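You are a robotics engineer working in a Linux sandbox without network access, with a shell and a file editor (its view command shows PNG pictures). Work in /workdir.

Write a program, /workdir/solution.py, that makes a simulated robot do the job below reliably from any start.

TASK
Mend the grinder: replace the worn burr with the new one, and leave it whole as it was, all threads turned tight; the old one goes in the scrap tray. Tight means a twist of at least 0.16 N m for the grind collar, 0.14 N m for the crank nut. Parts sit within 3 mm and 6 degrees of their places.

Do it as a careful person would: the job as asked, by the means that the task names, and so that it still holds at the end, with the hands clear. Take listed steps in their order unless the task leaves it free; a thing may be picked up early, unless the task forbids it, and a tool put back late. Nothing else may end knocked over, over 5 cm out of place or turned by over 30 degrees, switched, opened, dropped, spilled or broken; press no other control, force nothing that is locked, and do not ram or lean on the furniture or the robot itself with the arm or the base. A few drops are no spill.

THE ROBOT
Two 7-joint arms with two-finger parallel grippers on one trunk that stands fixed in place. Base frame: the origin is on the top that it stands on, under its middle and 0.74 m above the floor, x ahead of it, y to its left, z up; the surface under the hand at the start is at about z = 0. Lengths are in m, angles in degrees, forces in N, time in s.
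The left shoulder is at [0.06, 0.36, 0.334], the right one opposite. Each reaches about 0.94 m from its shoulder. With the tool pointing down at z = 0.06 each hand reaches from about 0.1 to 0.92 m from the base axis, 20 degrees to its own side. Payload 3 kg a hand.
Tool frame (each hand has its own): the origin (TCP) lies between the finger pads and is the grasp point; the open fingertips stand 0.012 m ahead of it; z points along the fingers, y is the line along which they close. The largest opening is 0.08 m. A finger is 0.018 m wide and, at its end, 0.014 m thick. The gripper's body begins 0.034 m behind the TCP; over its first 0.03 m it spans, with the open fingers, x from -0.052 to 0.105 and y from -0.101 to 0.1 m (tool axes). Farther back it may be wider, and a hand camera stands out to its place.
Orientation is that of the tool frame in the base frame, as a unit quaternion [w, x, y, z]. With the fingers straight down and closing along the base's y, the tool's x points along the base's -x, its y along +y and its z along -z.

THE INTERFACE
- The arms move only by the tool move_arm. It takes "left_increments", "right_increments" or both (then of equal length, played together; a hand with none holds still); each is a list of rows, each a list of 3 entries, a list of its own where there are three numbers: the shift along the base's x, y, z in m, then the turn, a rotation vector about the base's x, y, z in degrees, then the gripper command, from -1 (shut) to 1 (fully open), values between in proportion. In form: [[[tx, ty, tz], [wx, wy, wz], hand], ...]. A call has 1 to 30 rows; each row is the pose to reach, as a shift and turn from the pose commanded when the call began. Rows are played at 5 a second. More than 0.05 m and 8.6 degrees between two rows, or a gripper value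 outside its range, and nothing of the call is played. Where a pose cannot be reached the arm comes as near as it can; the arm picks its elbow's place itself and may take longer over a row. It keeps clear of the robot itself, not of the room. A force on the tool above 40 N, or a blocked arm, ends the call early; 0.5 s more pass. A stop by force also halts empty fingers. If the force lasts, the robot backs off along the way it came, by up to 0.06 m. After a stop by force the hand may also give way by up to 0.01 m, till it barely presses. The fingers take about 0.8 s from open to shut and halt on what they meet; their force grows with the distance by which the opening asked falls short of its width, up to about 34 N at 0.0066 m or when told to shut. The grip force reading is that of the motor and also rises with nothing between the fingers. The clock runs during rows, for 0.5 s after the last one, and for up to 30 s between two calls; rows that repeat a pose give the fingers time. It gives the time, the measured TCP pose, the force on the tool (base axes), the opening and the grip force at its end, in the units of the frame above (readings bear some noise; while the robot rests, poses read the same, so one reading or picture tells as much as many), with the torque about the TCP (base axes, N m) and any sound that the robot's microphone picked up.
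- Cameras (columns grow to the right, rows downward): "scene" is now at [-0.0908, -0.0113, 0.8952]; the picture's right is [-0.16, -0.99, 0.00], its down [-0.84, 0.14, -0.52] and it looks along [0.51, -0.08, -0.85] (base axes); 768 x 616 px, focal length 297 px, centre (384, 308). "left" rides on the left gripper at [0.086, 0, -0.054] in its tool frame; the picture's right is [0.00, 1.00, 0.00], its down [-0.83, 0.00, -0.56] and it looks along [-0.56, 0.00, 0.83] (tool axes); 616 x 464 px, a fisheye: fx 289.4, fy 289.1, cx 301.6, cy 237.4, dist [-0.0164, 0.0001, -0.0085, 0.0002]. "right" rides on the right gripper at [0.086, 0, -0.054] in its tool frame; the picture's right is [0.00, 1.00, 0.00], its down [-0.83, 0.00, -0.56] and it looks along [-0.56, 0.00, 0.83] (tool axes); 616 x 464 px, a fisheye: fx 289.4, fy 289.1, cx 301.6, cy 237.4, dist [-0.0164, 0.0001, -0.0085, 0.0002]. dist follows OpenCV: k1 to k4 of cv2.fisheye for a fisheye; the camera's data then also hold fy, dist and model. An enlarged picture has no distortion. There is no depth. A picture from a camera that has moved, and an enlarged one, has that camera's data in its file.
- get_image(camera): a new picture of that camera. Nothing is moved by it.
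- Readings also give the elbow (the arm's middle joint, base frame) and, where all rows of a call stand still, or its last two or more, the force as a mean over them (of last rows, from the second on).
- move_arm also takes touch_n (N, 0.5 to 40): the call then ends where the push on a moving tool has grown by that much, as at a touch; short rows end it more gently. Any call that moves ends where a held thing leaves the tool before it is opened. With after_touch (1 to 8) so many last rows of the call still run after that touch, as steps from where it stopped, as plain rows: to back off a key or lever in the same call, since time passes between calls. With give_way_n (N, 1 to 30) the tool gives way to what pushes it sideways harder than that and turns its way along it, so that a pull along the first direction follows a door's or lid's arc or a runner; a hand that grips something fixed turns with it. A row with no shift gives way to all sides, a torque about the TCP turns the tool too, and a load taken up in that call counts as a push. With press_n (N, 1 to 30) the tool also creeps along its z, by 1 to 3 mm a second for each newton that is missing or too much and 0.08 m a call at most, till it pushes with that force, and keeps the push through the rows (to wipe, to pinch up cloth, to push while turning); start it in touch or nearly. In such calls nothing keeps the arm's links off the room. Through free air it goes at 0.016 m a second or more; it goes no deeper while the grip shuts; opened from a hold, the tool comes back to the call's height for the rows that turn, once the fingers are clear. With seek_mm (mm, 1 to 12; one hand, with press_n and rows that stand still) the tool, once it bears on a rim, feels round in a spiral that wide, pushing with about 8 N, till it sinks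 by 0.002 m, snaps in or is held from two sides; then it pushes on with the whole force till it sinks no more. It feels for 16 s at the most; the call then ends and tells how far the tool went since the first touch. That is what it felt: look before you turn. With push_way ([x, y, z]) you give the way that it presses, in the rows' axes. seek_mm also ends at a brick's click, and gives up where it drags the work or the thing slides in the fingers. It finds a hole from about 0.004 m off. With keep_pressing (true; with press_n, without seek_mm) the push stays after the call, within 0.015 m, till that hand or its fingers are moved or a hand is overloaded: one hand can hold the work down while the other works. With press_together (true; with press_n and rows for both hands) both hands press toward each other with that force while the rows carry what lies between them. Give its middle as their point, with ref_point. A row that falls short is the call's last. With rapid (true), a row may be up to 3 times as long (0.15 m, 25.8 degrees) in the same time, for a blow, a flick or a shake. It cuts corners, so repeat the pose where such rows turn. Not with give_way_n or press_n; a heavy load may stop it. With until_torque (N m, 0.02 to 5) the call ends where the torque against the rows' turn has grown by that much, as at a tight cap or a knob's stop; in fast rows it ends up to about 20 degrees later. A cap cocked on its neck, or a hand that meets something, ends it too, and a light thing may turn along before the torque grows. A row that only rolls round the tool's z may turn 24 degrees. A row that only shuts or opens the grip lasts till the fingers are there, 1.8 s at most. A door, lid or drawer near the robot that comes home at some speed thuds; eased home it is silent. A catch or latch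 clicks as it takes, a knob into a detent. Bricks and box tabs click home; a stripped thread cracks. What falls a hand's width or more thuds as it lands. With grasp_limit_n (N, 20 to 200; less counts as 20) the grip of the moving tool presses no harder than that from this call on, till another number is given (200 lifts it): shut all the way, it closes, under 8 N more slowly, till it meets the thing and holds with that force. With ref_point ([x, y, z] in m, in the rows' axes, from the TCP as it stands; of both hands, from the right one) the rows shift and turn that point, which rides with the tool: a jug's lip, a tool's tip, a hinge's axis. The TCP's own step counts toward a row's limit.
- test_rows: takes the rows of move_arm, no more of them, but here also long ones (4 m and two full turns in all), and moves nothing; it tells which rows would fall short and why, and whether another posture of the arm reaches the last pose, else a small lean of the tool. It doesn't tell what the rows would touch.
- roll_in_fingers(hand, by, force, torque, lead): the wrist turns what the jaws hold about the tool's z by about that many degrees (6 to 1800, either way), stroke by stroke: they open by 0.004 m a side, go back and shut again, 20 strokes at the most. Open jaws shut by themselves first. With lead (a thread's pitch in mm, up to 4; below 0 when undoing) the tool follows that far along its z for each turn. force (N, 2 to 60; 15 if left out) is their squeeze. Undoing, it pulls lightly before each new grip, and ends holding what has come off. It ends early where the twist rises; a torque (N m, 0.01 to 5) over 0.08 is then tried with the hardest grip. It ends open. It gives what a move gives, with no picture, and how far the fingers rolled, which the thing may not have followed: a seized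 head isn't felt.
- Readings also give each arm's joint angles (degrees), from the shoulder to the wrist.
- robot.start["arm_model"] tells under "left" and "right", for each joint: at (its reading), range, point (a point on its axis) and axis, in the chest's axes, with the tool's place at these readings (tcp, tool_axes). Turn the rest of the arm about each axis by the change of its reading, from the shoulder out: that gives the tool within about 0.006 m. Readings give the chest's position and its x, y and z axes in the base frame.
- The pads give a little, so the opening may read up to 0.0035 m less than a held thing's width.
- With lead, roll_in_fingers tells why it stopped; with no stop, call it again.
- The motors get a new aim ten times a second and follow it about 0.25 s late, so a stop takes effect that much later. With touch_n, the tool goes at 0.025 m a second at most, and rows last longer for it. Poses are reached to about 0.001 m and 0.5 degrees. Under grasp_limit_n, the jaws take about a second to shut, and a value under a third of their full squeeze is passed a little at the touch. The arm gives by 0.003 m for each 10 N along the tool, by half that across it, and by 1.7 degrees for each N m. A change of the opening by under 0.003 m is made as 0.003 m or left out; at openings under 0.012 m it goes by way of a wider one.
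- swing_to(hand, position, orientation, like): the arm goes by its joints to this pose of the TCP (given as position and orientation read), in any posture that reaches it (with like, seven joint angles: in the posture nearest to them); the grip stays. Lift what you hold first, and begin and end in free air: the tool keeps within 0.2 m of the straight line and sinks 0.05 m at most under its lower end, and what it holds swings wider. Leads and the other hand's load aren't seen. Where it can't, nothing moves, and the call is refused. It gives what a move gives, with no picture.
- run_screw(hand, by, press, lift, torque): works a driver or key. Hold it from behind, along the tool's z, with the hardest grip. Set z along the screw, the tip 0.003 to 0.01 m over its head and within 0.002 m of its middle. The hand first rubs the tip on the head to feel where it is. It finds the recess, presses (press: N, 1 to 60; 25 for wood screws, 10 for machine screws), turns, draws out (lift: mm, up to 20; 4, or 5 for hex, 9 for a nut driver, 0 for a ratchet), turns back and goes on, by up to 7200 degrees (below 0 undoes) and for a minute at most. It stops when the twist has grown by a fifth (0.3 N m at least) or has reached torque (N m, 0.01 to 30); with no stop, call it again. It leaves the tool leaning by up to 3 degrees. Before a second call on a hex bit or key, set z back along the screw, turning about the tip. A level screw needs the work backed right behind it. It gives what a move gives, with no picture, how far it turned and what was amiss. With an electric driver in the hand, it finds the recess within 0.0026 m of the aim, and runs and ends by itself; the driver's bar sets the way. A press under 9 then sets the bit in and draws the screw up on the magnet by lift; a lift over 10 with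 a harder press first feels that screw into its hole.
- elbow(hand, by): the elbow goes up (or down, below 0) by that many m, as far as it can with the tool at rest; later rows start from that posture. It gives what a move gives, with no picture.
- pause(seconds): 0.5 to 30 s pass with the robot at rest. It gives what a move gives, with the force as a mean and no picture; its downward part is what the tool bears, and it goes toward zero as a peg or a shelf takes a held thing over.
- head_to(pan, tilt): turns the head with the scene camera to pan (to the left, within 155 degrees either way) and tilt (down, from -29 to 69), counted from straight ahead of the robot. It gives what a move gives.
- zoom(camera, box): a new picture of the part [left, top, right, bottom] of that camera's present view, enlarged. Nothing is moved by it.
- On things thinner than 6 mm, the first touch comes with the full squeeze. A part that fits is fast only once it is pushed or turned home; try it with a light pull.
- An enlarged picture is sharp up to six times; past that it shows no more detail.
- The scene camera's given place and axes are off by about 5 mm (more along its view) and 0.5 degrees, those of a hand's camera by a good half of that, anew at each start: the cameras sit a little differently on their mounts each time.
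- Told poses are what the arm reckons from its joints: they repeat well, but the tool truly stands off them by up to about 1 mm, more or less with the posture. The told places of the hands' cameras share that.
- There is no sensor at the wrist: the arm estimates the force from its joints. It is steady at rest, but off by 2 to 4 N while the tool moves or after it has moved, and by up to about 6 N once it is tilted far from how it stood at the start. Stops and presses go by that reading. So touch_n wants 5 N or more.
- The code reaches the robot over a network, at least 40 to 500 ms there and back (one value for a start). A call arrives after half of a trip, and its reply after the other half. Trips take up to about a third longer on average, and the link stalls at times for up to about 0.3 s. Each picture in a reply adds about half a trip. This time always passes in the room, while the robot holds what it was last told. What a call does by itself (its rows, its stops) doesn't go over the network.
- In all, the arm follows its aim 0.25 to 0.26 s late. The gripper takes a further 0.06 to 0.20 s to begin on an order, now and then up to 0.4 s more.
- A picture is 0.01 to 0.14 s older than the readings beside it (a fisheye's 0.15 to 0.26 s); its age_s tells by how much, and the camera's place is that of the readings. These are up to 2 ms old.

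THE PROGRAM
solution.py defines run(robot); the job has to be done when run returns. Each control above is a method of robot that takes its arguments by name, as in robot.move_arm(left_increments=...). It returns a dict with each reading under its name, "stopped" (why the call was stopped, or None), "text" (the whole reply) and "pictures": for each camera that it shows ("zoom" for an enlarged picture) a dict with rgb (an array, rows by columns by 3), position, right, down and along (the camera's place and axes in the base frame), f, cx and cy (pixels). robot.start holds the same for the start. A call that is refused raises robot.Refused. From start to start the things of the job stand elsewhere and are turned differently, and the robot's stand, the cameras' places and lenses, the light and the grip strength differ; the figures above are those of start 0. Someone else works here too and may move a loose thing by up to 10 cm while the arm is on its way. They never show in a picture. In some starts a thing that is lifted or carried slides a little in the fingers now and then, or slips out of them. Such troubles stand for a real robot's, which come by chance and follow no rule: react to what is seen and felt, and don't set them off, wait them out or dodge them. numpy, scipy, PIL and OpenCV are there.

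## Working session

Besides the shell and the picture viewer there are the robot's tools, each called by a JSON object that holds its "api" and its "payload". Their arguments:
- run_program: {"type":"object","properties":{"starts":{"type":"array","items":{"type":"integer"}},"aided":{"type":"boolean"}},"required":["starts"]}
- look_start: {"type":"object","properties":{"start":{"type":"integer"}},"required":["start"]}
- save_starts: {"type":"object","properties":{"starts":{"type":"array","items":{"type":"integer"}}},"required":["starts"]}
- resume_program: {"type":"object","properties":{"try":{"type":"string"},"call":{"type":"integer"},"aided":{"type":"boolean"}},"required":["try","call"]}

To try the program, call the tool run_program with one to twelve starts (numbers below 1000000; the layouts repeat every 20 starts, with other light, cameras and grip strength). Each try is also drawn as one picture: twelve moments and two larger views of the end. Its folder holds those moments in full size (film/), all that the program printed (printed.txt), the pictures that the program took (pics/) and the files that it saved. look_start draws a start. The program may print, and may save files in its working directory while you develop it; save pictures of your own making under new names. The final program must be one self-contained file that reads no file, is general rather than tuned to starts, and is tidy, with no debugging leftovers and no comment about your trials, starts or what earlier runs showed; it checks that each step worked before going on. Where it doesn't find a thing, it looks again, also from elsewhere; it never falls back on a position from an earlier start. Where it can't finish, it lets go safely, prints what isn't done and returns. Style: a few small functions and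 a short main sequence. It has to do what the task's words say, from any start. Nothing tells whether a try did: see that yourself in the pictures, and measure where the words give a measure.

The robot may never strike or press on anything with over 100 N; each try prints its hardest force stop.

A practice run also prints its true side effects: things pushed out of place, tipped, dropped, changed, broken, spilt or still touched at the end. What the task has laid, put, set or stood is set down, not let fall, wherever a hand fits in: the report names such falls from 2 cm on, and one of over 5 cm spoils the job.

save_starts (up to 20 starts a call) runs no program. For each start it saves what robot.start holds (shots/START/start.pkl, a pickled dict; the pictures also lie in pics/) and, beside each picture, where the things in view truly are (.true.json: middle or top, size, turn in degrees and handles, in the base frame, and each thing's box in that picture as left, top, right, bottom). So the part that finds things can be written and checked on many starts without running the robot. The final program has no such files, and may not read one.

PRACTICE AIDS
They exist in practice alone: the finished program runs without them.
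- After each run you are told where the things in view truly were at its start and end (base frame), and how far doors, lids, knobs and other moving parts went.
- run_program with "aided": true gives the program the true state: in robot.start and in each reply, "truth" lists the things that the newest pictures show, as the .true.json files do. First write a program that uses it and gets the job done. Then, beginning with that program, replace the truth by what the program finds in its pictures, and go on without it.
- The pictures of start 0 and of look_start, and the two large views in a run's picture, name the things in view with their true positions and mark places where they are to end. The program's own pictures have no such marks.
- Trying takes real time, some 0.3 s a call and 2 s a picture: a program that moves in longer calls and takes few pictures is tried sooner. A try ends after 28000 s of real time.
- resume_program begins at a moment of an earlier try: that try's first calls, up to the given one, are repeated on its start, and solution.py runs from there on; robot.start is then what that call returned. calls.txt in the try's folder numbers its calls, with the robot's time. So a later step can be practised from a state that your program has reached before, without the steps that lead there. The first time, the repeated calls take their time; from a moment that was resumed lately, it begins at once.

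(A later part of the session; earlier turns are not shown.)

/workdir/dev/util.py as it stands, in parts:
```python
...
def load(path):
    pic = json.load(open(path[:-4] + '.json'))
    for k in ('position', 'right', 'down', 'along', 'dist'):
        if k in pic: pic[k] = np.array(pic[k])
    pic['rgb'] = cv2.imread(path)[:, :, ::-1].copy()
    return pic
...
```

View /tmp/b.png

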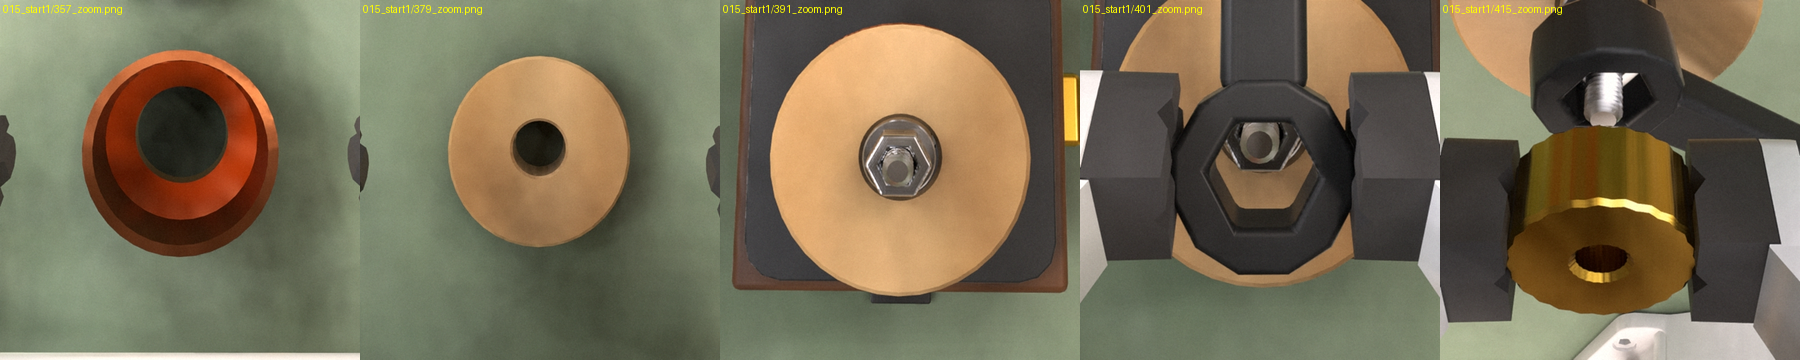

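```bash
cd /workdir && ls && cat dev/base.py && cat dev/util.py && ls runs
```

```text
dev
pics
runs
shots
solution.py
start0
import numpy as np, cv2, pickle
from scipy.spatial.transform import Rotation as Rot

def quat_R(q):
    return Rot.from_quat([q[1], q[2], q[3], q[0]])

def down(yaw=0.0, pitch=0.0):
    """tool down; yaw about base z; pitch about the (yawed) y axis"""
    return Rot.from_euler('z', yaw, degrees=True) * Rot.from_euler('y', 180 + pitch, degrees=True)

class Arm:
    def __init__(s, robot, side):
        s.robot, s.side = robot, side
        s.last = robot.start
        s.p = np.array(robot.start[side + '_position'], float)
        s.R = quat_R(robot.start[side + '_orientation'])
        s.g = 1.0
    def go(s, p=None, R=None, g=None, step=0.04, rstep=8.0, hold=0, **kw):
        p = s.p.copy() if p is None else np.array(p, float)
        R = s.R if R is None else R
        g = s.g if g is None else g
        while True:
            d = p - s.p
            w = (R * s.R.inv()).as_rotvec(degrees=True)
            n = int(max(1, np.ceil(np.linalg.norm(d) / step), np.ceil(np.linalg.norm(w) / rstep)))
            m = min(n, 30 - hold)
            rows = [[list(d * k / n), list(w * k / n), g] for k in range(1, m + 1)]
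            rows += [rows[-1]] * hold
            r = s.robot.move_arm(**{s.side + '_increments': rows}, **kw)
            s.last, s.g = r, g
            if r['stopped']:
                s.p = np.array(r[s.side + '_position'], float); s.R = quat_R(r[s.side + '_orientation'])
                return r
            s.p = s.p + d * m / n
            s.R = Rot.from_rotvec(w * m / n, degrees=True) * s.R
            if m == n:
                return r
def truth(robot):
    return {t['name']: t for t in robot.start['truth']}
def proj(pic, P):
    d = np.array(P) - pic['position']
    x, y, z = d @ pic['right'], d @ pic['down'], d @ pic['along']
    if pic.get('model') == 'fisheye':
        r = np.hypot(x, y); th = np.arctan2(r, z); k = pic['dist']
        t = th * (1 + k[0]*th**2 + k[1]*th**4 + k[2]*th**6 + k[3]*th**8)
        return pic['cx'] + pic['f']*t*x/r, pic['cy'] + pic['fy']*t*y/r
    return pic['cx'] + pic['f']*x/z, pic['cy'] + pic['f']*y/z
def zoom_at(robot, cam, P, half):
    pic = robot.get_image(camera=cam)['pictures'][cam]
    u, v = proj(pic, P)
    h, w = pic['rgb'].shape[:2]
    u = min(max(u, half), w - half); v = min(max(v, half), h - half)
    return robot.zoom(camera=cam, box=[int(u-half), int(v-half), int(u+half), int(v+half)])
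def show(r, side, tag=''):
    keep = [l for l in r['text'].split('\n') if not l.startswith(('left', 'right', 'chest', 'head', 'time'))]
    print(tag, 't', r['time'], 'p', r[side+'_position'], 'F', r[side+'_force'], 'T', r[side+'_torque'], 'gap', r[side+'_finger_gap'], r[side+'_finger_force'], 'stop', r['stopped'], ' | '.join(keep)[:600])
def G(gap): return gap / 0.04 - 1
def sync(a, r):
    a.p = np.array(r[a.side + '_position'], float); a.R = quat_R(r[a.side + '_orientation'])
def tr(robot, names=None):
    r = robot.get_image(camera='scene')
    for t in r['truth']:
        if t['name'] not in ('leaflet', 'mill scrap', 'scrap tray') and (names is None or any(n in t['name'] for n in names)):
            print('      ', t['name'], t.get('centre'), t['size'], t['yaw'], t.get('tilt'), t.get('foot_top_z'), {k: v for k, v in t.items() if k not in ('name','centre','size','yaw','tilt','foot_top_z')} or '')
def play(a, poses, **kw):
    """poses: list of (p, yaw-or-R, g) absolute; a.p / a.R is the commanded pose"""
    rows = [[list(map(float, p - a.p)), list(map(float, (R * a.R.inv()).as_rotvec(degrees=True))), float(g)] for p, R, g in poses]
    r = a.robot.move_arm(**{a.side + '_increments': rows}, **kw)
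    a.p, a.R, a.g = np.array(poses[-1][0], float), poses[-1][1], poses[-1][2]
    if r['stopped']: sync(a, r)
    return r
def Z(z): return np.array([0, 0, z])
def turn(a, p, y0, y1, t0, t1, g=None):
    """move with yaw / tilt interpolation"""
    g = a.g if g is None else g
    p0 = a.p.copy(); p = np.array(p, float)
    n = int(max(1, np.ceil(np.linalg.norm(p - p0) / 0.04), np.ceil(np.hypot(y1 - y0, t1 - t0) / 8)))
    P = [(p0 + (p - p0) * k / n, down(y0 + (y1 - y0) * k / n, t0 + (t1 - t0) * k / n), g) for k in range(1, n + 1)]
    for i in range(0, n, 30):
        r = play(a, P[i:i + 30])
    return r
def show(r, side, tag=''):
    keep = [l for l in r['text'].split('\n') if not l.startswith(('left', 'right', 'chest', 'head', 'time', 'stopped'))]
    print(tag, 't', r['time'], r[side+'_position'], 'F', r[side+'_force'], 'T', r[side+'_torque'], 'gap', r[side+'_finger_gap'], r[side+'_finger_force'], (r['stopped'] or '')[:75], ' | '.join(keep)[:300])
def tr(robot, names):
    r = robot.get_image(camera='scene')
    for t in r['truth']:
        if any(t['name'].endswith(n) for n in names):
            print('      ', t['name'], t.get('centre'), t['yaw'], t.get('tilt'), t.get('foot_top_z'))
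def yaw_of(r, side):
    y = quat_R(r[side + '_orientation']).as_matrix()[:, 1]
    return np.degrees(np.arctan2(-y[0], y[1]))
import json, numpy as np, cv2, glob, sys
def load(path):
    pic = json.load(open(path[:-4] + '.json'))
    for k in ('position', 'right', 'down', 'along', 'dist'):
        if k in pic: pic[k] = np.array(pic[k])
    pic['rgb'] = cv2.imread(path)[:, :, ::-1].copy()
    return pic
def proj(pic, P):
    d = np.asarray(P, float) - pic['position']
    x, y, z = d @ pic['right'], d @ pic['down'], d @ pic['along']
    if pic.get('model') == 'fisheye':
        r = np.hypot(x, y) + 1e-12; th = np.arctan2(r, z); k = pic['dist']
        t = th * (1 + k[0]*th**2 + k[1]*th**4 + k[2]*th**6 + k[3]*th**8)
        return np.stack([pic['cx'] + pic['f']*t*x/r, pic['cy'] + pic['fy']*t*y/r], -1)
    return np.stack([pic['cx'] + pic['f']*x/z, pic['cy'] + pic['f']*y/z], -1)
def ortho(pic, origin, ex, ey, xr, yr, ppm, grid=0.01):
    """resample the picture on the plane origin + a ex + b ey (b grows upward in the output)"""
    a = np.arange(xr[0], xr[1], 1/ppm); b = np.arange(yr[1], yr[0], -1/ppm)
    A, B = np.meshgrid(a, b)
    P = np.array(origin) + A[..., None]*np.array(ex) + B[..., None]*np.array(ey)
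    uv = proj(pic, P).astype(np.float32)
    im = cv2.remap(pic['rgb'], uv[..., 0], uv[..., 1], cv2.INTER_CUBIC)
    if grid:
        ov = im.copy()
        for g in np.arange(np.ceil(xr[0]/grid), xr[1]/grid):
            u = int(round((g*grid - xr[0])*ppm)); cv2.line(ov, (u, 0), (u, im.shape[0]), (0, 255, 255) if g else (255, 0, 0), 1)
        for g in np.arange(np.ceil(yr[0]/grid), yr[1]/grid):
            v = int(round((yr[1] - g*grid)*ppm)); cv2.line(ov, (0, v), (im.shape[1], v), (0, 255, 255) if g else (255, 0, 0), 1)
        im = cv2.addWeighted(im, 0.7, ov, 0.3, 0)
        for g in np.arange(np.ceil(xr[0]/grid), xr[1]/grid):
            cv2.putText(im, '%d' % round(g*grid*1000), (int((g*grid - xr[0])*ppm)-8, 12), 0, 0.35, (255, 255, 0), 1)
        for g in np.arange(np.ceil(yr[0]/grid), yr[1]/grid):
            cv2.putText(im, '%d' % round(g*grid*1000), (2, int((yr[1] - g*grid)*ppm)+4), 0, 0.35, (255, 255, 0), 1)
    return im
def save(path, im): cv2.imwrite(path, np.ascontiguousarray(im[:, :, ::-1]))
002_start1
003_start1
004_start1
005_start1
006_start1
007_start1
008_start1
009_start1
010_start1
011_start1
012_start1
013_start19
014_start1
015_start1
```

```bash
cd /workdir && cat dev/e1.py && cat dev/kin.py && ls dev && ls shots/0 shots/0/pics && cat shots/0/pics/*scene.true.json
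```

```text
def run(robot):
    R = Arm(robot, 'right'); R.g = 1
    c = np.array([0.37, 0.0, 0.0])
    S = lambda r, t: show(r, 'right', t)
    hop = np.array([0.199, -0.06, 0]); cov = np.array([0.2, -0.14, 0]); cr = np.array([0.35, -0.25, 0]); nut = np.array([0.4205, -0.16, 0])
    R.go(hop + Z(0.25), down(90, 45)); R.go(hop + Z(0.08)); zoom_at(robot, 'right', hop + Z(0.04), 90); R.go(hop + Z(0.031), step=0.025); R.go(g=-1, hold=1)
    R.go(hop + Z(0.24)); R.go(c + Z(0.24)); R.go(c + Z(0.165), step=0.015)
    S(R.go(c + Z(0.135), touch_n=6), 'hopper'); tr(robot, ['hopper'])
    z = R.p[2]
    for k in range(1, 7):
        r = R.go(c + Z(z - 0.0015 * k), hold=1); S(r, ' push %.4f' % R.p[2])
        if r['right_force'][2] > 25: break
    tr(robot, ['hopper'])
    R.go(c + Z(r['right_position'][2])); R.go(g=1); R.go(c + Z(0.24), step=0.025); tr(robot, ['hopper'])
    R.go(cov + Z(0.24)); R.go(cov + Z(0.07)); zoom_at(robot, 'right', cov + Z(0.02), 90); R.go(cov + Z(0.020), step=0.025); R.go(g=-1, hold=1)
    R.go(cov + Z(0.24)); R.go(c + Z(0.24)); R.go(c + Z(0.216), step=0.015)
    S(R.go(c + Z(0.158), touch_n=6), 'cover'); tr(robot, ['cover'])
    R.go(g=1); R.go(c + Z(0.25), step=0.025); tr(robot, ['cover', 'new burr'])
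    zoom_at(robot, 'right', c + Z(0.18), 55)
    R.go(cr + Z(0.25), g=G(0.045)); R.go(cr + Z(0.06)); R.go(cr + Z(0.016), step=0.02); R.go(g=-1, hold=1)
    R.go(cr + Z(0.24)); R.go(c + Z(0.24)); R.go(c + Z(0.212), step=0.015); tr(robot, ['crank'])
    zoom_at(robot, 'right', c + Z(0.2), 55)
    S(R.go(c + Z(0.178), touch_n=6), 'crank'); tr(robot, ['crank', 'new burr'])
    R.go(g=G(0.045)); R.go(c + Z(0.25), step=0.025); tr(robot, ['crank', 'new burr'])
    turn(R, nut + Z(0.25), 90, 90, 45, 0); R.go(nut + Z(0.05)); R.go(nut + Z(0.014), step=0.02); R.go(g=-1, hold=1)
    R.go(nut + Z(0.25)); turn(R, c + Z(0.25), 90, 220, 0, 0); R.go(c + Z(0.212), step=0.02)
    zoom_at(robot, 'right', c + Z(0.2), 60)
    S(R.go(c + Z(0.195), touch_n=5), 'nut'); tr(robot, ['nut', 'crank'])
    z = R.p[2]; op, sh = G(0.034), G(0.016)
    for i in range(8):
        P = []
        if i:
            P = [(c + Z(z), down(-30), op)] + [(c + Z(z), down(-30 + 250 * k / 11), op) for k in range(1, 12)] + [(c + Z(z), down(220), op), (c + Z(z), down(220), sh)]
        P += [(c + Z(z - 0.0005 - 0.0007 * k / 11), down(220 - 250 * k / 11), sh) for k in range(1, 12)]
        r = play(R, P); S(r, 'stroke %d' % i); z = r['right_position'][2]
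        if i in (0, 1, 7): tr(robot, ['nut', 'crank'])
    play(R, [(c + Z(z), down(-30), op)] + [(c + Z(z), down(-30 + 250 * k / 11), op) for k in range(1, 12)] + [(c + Z(z), down(220), op), (c + Z(z), down(220), sh)])
import numpy as np, pickle
from scipy.spatial.transform import Rotation as Rot
from scipy.optimize import least_squares
S = pickle.load(open('/workdir/shots/1/start.pkl', 'rb'))
CH = np.array(S['chest position'])
def down(yaw=0.0, pitch=0.0):
    return Rot.from_euler('z', yaw, degrees=True) * Rot.from_euler('y', 180 + pitch, degrees=True)
def rod(a, t):
    K = np.array([[0,-a[2],a[1]],[a[2],0,-a[0]],[-a[1],a[0],0]])
    return np.eye(3) + np.sin(t)*K + (1-np.cos(t))*K@K
def fk(side, q):
    m = S['arm_model'][side]
    R = np.eye(3); t = np.zeros(3); pts = []; axs = []
    for i in range(7):
        a = np.array(m['axis'][i]); a = a/np.linalg.norm(a); p = np.array(m['point'][i])
        pts.append(R@p + t + CH); axs.append(R@a)
        Ri = rod(a, np.radians(q[i] - m['at'][i]))
        t = R@(p - Ri@p) + t; R = R@Ri
    return R@np.array(m['tcp']) + t + CH, R@np.array(m['tool_axes']).T, np.array(pts), np.array(axs)
def ik(side, p, Rg, q0, center=0.3, it=150):
    rng = np.array(S['arm_model'][side]['range']); mid = rng.mean(1); half = (rng[:,1]-rng[:,0])/2
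    q = np.array(q0, float); Rg = Rg.as_matrix()
    for k in range(it):
        t, R, pts, axs = fk(side, q)
        e = np.r_[p - t, Rot.from_matrix(Rg@R.T).as_rotvec()*0.3]
        J = np.vstack([np.cross(axs, t - pts).T, axs.T*0.3])
        Ji = J.T@np.linalg.inv(J@J.T + 1e-4*np.eye(6))
        u = (q - mid)/half
        dq = Ji@e + (np.eye(7) - Ji@J)@(-center*u**5 - 0.02*np.radians(q)*np.array([0,0,1,0,0,0,0]))*(k < it-10)
        dq = np.clip(dq, -0.2, 0.2)
        q = np.clip(q + np.degrees(dq), rng[:,0], rng[:,1])
    return q, np.linalg.norm(e), np.min(np.minimum(q - rng[:,0], rng[:,1] - q)), pts
if __name__ == '__main__':
    np.set_printoptions(precision=2, suppress=True, linewidth=200)
    for c in ([0.27,0.05],[0.42,-0.1],[0.27,-0.1]):
      for side, yaws in (('left', range(-90, -300, -30)), ('right', range(60, 290, 30))):
        q = S['arm_model'][side]['at']
        q,_,_,_ = ik(side, np.array(c+[0.2]), down(yaws[0], 0), q)
        for y in yaws:
            q, e, mg, pts = ik(side, np.array(c+[0.106]), down(y, 45), q)
            print(c, side, y, q.round(0), 'err %.3f margin %.0f' % (e, mg), 'elbow', pts[3], 'wrist', pts[5])
base.py
e1.py
kin.py
mont.py
util.py
shots/0:
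pics
start.pkl

shots/0/pics:
000_left.json
000_left.png
000_left.true.json
000_right.json
000_right.png
000_right.true.json
000_scene.json
000_scene.png
000_scene.true.json
{"time_s": 0.0, "things": [{"name": "new burr", "centre": [0.276, -0.24, 0.052], "size": [0.028, 0.026, 0.104], "yaw": -50.0, "tilt": 0, "foot_top_z": [0.0, 0.104], "box": [432, 332, 444, 352]}, {"name": "hopper cover", "centre": [0.37, -0.1, 0.155], "size": [0.058, 0.057, 0.019], "yaw": -90.0, "tilt": 0, "foot_top_z": [0.145, 0.164], "box": [380, 295, 400, 313]}, {"name": "grinder crank", "centre": [0.37, -0.138, 0.188], "size": [0.099, 0.024, 0.044], "yaw": -90.0, "tilt": 3, "foot_top_z": [0.164, 0.213], "box": [386, 288, 421, 305]}, {"name": "grind collar", "centre": [0.37, -0.1, 0.101], "size": [0.058, 0.058, 0.034], "yaw": -90.0, "tilt": 0, "foot_top_z": [0.084, 0.118], "box": [380, 310, 399, 324]}, {"name": "copper hopper", "centre": [0.37, -0.1, 0.131], "size": [0.058, 0.058, 0.042], "yaw": -90.0, "tilt": 0, "foot_top_z": [0.11, 0.152], "box": [380, 306, 400, 317]}, {"name": "crank nut", "centre": [0.37, -0.1, 0.189], "size": [0.025, 0.024, 0.016], "yaw": -90.0, "tilt": 0, "foot_top_z": [0.181, 0.197], "box": [386, 292, 395, 302]}, {"name": "mill scrap", "top": [0.287, 0.09, 0.004], "size": [0.144, 0.114], "yaw": -90.0}, {"name": "leaflet", "centre": [0.593, -0.372, 0.133], "size": [0.42, 0.193, 0.265], "yaw": -109.0, "tilt": 0, "foot_top_z": [0.0, 0.265], "box": [392, 194, 534, 296]}]}
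```

View /workdir/start0/pics/000_scene.png

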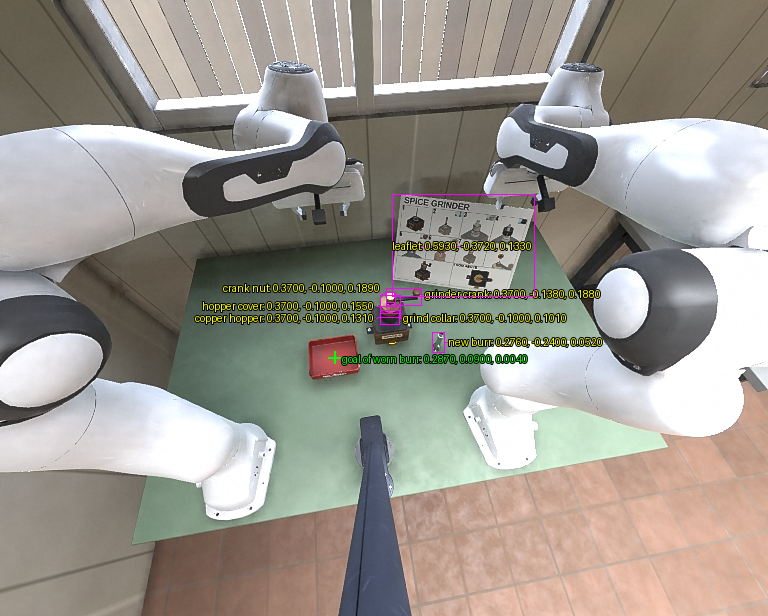

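```bash
cd /workdir && python3 - <<'E'
import json
for s in range(20):
    t={x['name']:x for x in json.load(open(f'shots/{s}/pics/000_scene.true.json'))['things']}
    g=lambda n,k:(t[n].get(k) if n in t else None)
    j=json.load(open(f'shots/{s}/pics/000_scene.json'))
    print(s,'axis',g('crank nut','centre')[:2],'burr',g('new burr','centre'),g('new burr','yaw'),'tray',g('mill scrap','top'),g('mill scrap','yaw'),'leaf',g('leaflet','centre'),g('leaflet','yaw'),[n for n in t if n not in ('new burr','hopper cover','grinder crank','grind collar','copper hopper','crank nut','mill scrap','leaflet')])
E
ls runs/015_start1 runs/015_start1/pics; cat runs/015_start1/printed.txt | tail -60
```

```text
0 axis [0.37, -0.1] burr [0.276, -0.24, 0.052] -50.0 tray [0.287, 0.09, 0.004] -90.0 leaf [0.593, -0.372, 0.133] -109.0 []
1 axis [0.37, 0.0] burr [0.223, -0.244, 0.052] 174.0 tray [0.441, 0.25, 0.004] -62.0 leaf [0.609, -0.261, 0.133] -90.0 ['scrap tray']
2 axis [0.37, 0.0] burr [0.392, -0.12, 0.052] 82.0 tray [0.527, 0.251, 0.004] -78.0 leaf [0.641, -0.284, 0.133] -96.0 ['worn burr', 'scrap tray']
3 axis [0.32, -0.1] burr [0.293, -0.278, 0.052] 117.0 tray [0.402, 0.139, 0.004] -93.0 leaf [0.511, -0.448, 0.133] -103.0 ['worn burr']
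4 axis [0.37, 0.05] burr [0.411, -0.182, 0.052] 151.0 tray [0.314, 0.265, 0.004] -90.0 leaf [0.609, -0.265, 0.133] -98.0 []
5 axis [0.37, -0.1] burr [0.406, -0.209, 0.052] 168.0 tray [0.448, 0.116, 0.004] -80.0 leaf [0.651, -0.429, 0.133] -94.0 []
6 axis [0.32, -0.05] burr [0.117, -0.19, 0.052] -101.0 tray [0.365, 0.181, 0.004] -118.0 leaf [0.535, -0.283, 0.133] -99.0 ['scrap tray']
7 axis [0.32, -0.05] burr [0.275, 0.019, 0.052] -39.0 tray [0.355, 0.25, 0.004] -88.0 leaf [0.496, -0.336, 0.133] -82.0 ['worn burr']
8 axis [0.42, -0.1] burr [0.282, -0.133, 0.052] -174.0 tray [0.543, 0.21, 0.004] -90.0 leaf [0.632, -0.412, 0.133] -79.0 ['scrap tray']
9 axis [0.37, -0.05] burr [0.118, -0.193, 0.052] 59.0 tray [0.505, 0.149, 0.004] -94.0 leaf [0.564, -0.331, 0.133] -92.0 []
10 axis [0.27, 0.05] burr [0.359, 0.065, 0.052] -89.0 tray [0.371, 0.292, 0.004] -78.0 leaf [0.505, -0.241, 0.133] -76.0 ['scrap tray']
11 axis [0.27, -0.05] burr [0.339, 0.004, 0.052] 167.0 tray [0.322, 0.268, 0.004] -80.0 leaf [0.54, -0.382, 0.133] -92.0 []
12 axis [0.42, -0.05] burr [0.28, -0.087, 0.052] -126.0 tray [0.368, 0.233, 0.004] -82.0 leaf [0.6, -0.373, 0.133] -99.0 ['worn burr']
13 axis [0.32, -0.1] burr [0.301, -0.226, 0.052] 144.0 tray [0.45, 0.061, 0.004] -102.0 leaf [0.501, -0.396, 0.133] -96.0 []
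14 axis [0.32, -0.05] burr [0.417, -0.034, 0.052] -172.0 tray [0.446, 0.17, 0.004] -61.0 leaf [0.503, -0.431, 0.133] -89.0 ['worn burr', 'scrap tray']
15 axis [0.27, -0.1] burr [0.273, 0.008, 0.052] 136.0 tray [0.161, 0.146, 0.004] -123.0 leaf [0.453, -0.446, 0.133] -90.0 ['worn burr']
16 axis [0.27, 0.0] burr [0.339, -0.052, 0.052] -130.0 tray [0.199, 0.232, 0.004] -111.0 leaf [0.422, -0.331, 0.133] -87.0 []
17 axis [0.42, -0.1] burr [0.548, -0.069, 0.052] -104.0 tray [0.513, 0.117, 0.004] -87.0 leaf [0.569, -0.471, 0.133] -103.0 ['scrap tray']
18 axis [0.32, -0.05] burr [0.286, -0.362, 0.052] 56.0 tray [0.343, 0.283, 0.004] -119.0 leaf [0.523, -0.351, 0.133] -72.0 []
19 axis [0.32, -0.1] burr [0.122, -0.244, 0.052] -70.0 tray [0.303, 0.104, 0.004] -68.0 leaf [0.521, -0.461, 0.133] -69.0 []
runs/015_start1:
calls.txt
film
film.png
pics
printed.txt
solution.py

runs/015_start1/pics:
356_right.json
356_right.png
357_zoom.json
357_zoom.png
364_scene.json
364_scene.png
371_scene.json
371_scene.png
375_scene.json
375_scene.png
378_right.json
378_right.png
379_zoom.json
379_zoom.png
386_scene.json
386_scene.png
389_scene.json
389_scene.png
390_right.json
390_right.png
391_zoom.json
391_zoom.png
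399_scene.json
399_scene.png
400_right.json
400_right.png
401_zoom.json
401_zoom.png
403_scene.json
403_scene.png
406_scene.json
406_scene.png
414_right.json
414_right.png
415_zoom.json
415_zoom.png
417_scene.json
417_scene.png
419_scene.json
419_scene.png
421_scene.json
421_scene.png
429_scene.json
429_scene.png
hopper t 507.9 [0.37, -0.0004, 0.1418] F [-1.0, 0.3, 3.5] T [-0.08, -0.02, 0.14] gap 0.0577 38.2 stopped in row 1 (right hand): the force on the tool changed by as much as  
       copper hopper [0.37, 0.0, 0.132] -90.0 0 [0.111, 0.153]
 push 0.1403 t 509.1 [0.3701, 0.0004, 0.1417] F [-1.7, -3.3, 9.5] T [-0.04, 0.04, 0.12] gap 0.0577 38.2  
 push 0.1388 t 510.2 [0.3703, 0.0004, 0.1416] F [-2.2, -3.3, 12.4] T [-0.06, 0.06, 0.13] gap 0.0577 37.6  
 push 0.1373 t 511.2 [0.3704, 0.0005, 0.1416] F [-2.9, -4.3, 15.6] T [-0.06, 0.09, 0.12] gap 0.0577 38.2  
 push 0.1358 t 512.3 [0.3704, 0.0006, 0.1415] F [-3.6, -5.9, 22.0] T [-0.09, 0.1, 0.12] gap 0.0577 37.9  
 push 0.1343 t 513.4 [0.37, -0.0, 0.1405] F [-5.3, -9.5, 24.1] T [-0.03, 0.21, 0.06] gap 0.0577 37.8  heard: snap
 push 0.1328 t 514.4 [0.37, -0.0, 0.1405] F [-5.0, -8.9, 29.0] T [-0.04, 0.23, 0.05] gap 0.0577 38.3  
       copper hopper [0.37, 0.0, 0.131] -90.0 0 [0.11, 0.152]
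       copper hopper [0.37, 0.0, 0.131] -90.0 0 [0.11, 0.152]
cover t 534.0 [0.3701, 0.0004, 0.1672] F [-2.2, -0.6, 1.7] T [-0.01, -0.13, 0.32] gap 0.056 38.8 stopped in row 2 (right hand): the force on the tool changed by as much as  
       hopper cover [0.37, 0.0, 0.158] -90.0 0 [0.148, 0.167]
       new burr [0.37, 0.0, 0.128] -151.0 0 [0.076, 0.18]
       hopper cover [0.37, 0.001, 0.155] -90.0 0 [0.145, 0.164]
       grinder crank [0.37, -0.037, 0.217] -89.0 2 [0.193, 0.241]
crank t 551.8 [0.3699, -0.0002, 0.195] F [-3.5, -1.5, 2.8] T [0.18, -0.15, 0.36] gap 0.023 38.0 stopped in row 1 (right hand): the force on the tool changed by as much as  
       new burr [0.37, 0.0, 0.128] -149.0 0 [0.076, 0.18]
       grinder crank [0.37, -0.038, 0.2] -89.0 2 [0.176, 0.224]
       new burr [0.37, 0.0, 0.128] -149.0 0 [0.076, 0.18]
       grinder crank [0.37, -0.04, 0.19] -89.0 9 [0.161, 0.22]
nut t 571.6 [0.3696, -0.0006, 0.1999] F [-2.1, 0.9, 3.0] T [0.01, -0.19, 0.05] gap 0.0235 37.7 stopped in row 1 (right hand): the force on the tool changed by as much as  
       grinder crank [0.37, -0.04, 0.19] -89.0 9 [0.161, 0.219]
       crank nut [0.37, 0.0, 0.195] 4.0 0 [0.187, 0.203]
stroke 0 t 574.6 [0.3706, -0.0005, 0.1989] F [-8.0, -11.2, 9.1] T [0.05, -0.17, 0.13] gap 0.0235 38.1  
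       grinder crank [0.37, -0.04, 0.19] -90.0 8 [0.161, 0.218]
       crank nut [0.37, 0.0, 0.194] 114.0 0 [0.186, 0.202]
stroke 1 t 581.6 [0.3693, 0.0003, 0.1976] F [-16.5, -14.9, 12.9] T [0.09, -0.29, -0.08] gap 0.0235 37.9  
       grinder crank [0.371, -0.039, 0.19] -90.0 7 [0.161, 0.218]
       crank nut [0.37, 0.0, 0.194] -137.0 0 [0.186, 0.202]
stroke 2 t 589.0 [0.3695, -0.0002, 0.1959] F [-18.1, -18.2, 15.2] T [0.05, -0.1, 0.01] gap 0.0235 37.4  
stroke 3 t 596.8 [0.3696, 0.0001, 0.1947] F [-16.4, -15.8, 12.8] T [0.22, -0.06, -0.07] gap 0.0232 37.2  
stroke 4 t 604.7 [0.3693, 0.0002, 0.1937] F [-11.5, -12.9, 9.7] T [0.12, 0.01, 0.09] gap 0.0232 37.3  
stroke 5 t 612.4 [0.3693, 0.0002, 0.193] F [-13.4, -16.6, 12.6] T [0.19, -0.06, -0.13] gap 0.0235 37.3  
stroke 6 t 619.5 [0.3688, 0.0004, 0.1922] F [-16.2, -15.4, 13.2] T [0.24, -0.02, -0.01] gap 0.0235 37.1  
stroke 7 t 626.3 [0.3695, 0.0, 0.1916] F [-18.6, -16.4, 19.0] T [0.23, -0.56, 0.1] gap 0.0235 37.4  
       grinder crank [0.338, 0.019, 0.19] 151.0 2 [0.167, 0.213]
       crank nut [0.37, 0.0, 0.189] 152.0 0 [0.181, 0.197]
```

```bash
cd /workdir && for d in runs/*; do echo $d $(ls $d/pics | grep zoom.png | tr '\n' ' '); done; ls pics | head -80; cat dev/mont.py
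```

```text
runs/002_start1 001_zoom.png 002_zoom.png 005_zoom.png 006_zoom.png 007_zoom.png 008_zoom.png
runs/003_start1 002_zoom.png 003_zoom.png 004_zoom.png 005_zoom.png 006_zoom.png 007_zoom.png 008_zoom.png 009_zoom.png 014_zoom.png 016_zoom.png 018_zoom.png 021_zoom.png 028_zoom.png
runs/004_start1 005_zoom.png 008_zoom.png 012_zoom.png
runs/005_start1 005_zoom.png 008_zoom.png 013_zoom.png 018_zoom.png 023_zoom.png
runs/006_start1 035_zoom.png
runs/007_start1 036_zoom.png 046_zoom.png 051_zoom.png 057_zoom.png 067_zoom.png 071_zoom.png 076_zoom.png 085_zoom.png 095_zoom.png 100_zoom.png 108_zoom.png 117_zoom.png
runs/008_start1 126_zoom.png 191_zoom.png
runs/009_start1 204_zoom.png 209_zoom.png 214_zoom.png 222_zoom.png 225_zoom.png 229_zoom.png 235_zoom.png 244_zoom.png 247_zoom.png 249_zoom.png
runs/010_start1 211_zoom.png 219_zoom.png 241_zoom.png 243_zoom.png
runs/011_start1 245_zoom.png
runs/012_start1
runs/013_start19
runs/014_start1 236_zoom.png 240_zoom.png 246_zoom.png 248_zoom.png 262_zoom.png 264_zoom.png 270_zoom.png 272_zoom.png 281_zoom.png
runs/015_start1 357_zoom.png 379_zoom.png 391_zoom.png 401_zoom.png 415_zoom.png
import sys
from PIL import Image, ImageDraw
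# usage: mont.py out cols size files...
out, cols, size = sys.argv[1], int(sys.argv[2]), int(sys.argv[3])
fs = sys.argv[4:]
rows = (len(fs) + cols - 1) // cols
ims = [Image.open(f).convert('RGB') for f in fs]
hh = max(int(size * im.height / im.width) for im in ims)
W = Image.new('RGB', (cols * size, rows * hh))
for i, (f, im) in enumerate(zip(fs, ims)):
    im = im.resize((size, int(size * im.height / im.width)), Image.LANCZOS)
    ImageDraw.Draw(im).text((3, 3), '/'.join(f.split('/')[-3::2]), fill=(255, 255, 0))
    W.paste(im, ((i % cols) * size, (i // cols) * hh))
W.save(out)
```

```bash
cd /workdir && python3 dev/mont.py /tmp/m1.png 3 600 runs/002_start1/pics/00{1,2,5,6,7,8}_zoom.png && python3 dev/mont.py /tmp/m2.png 4 450 runs/007_start1/pics/*zoom.png
```

```text
(no output)
```

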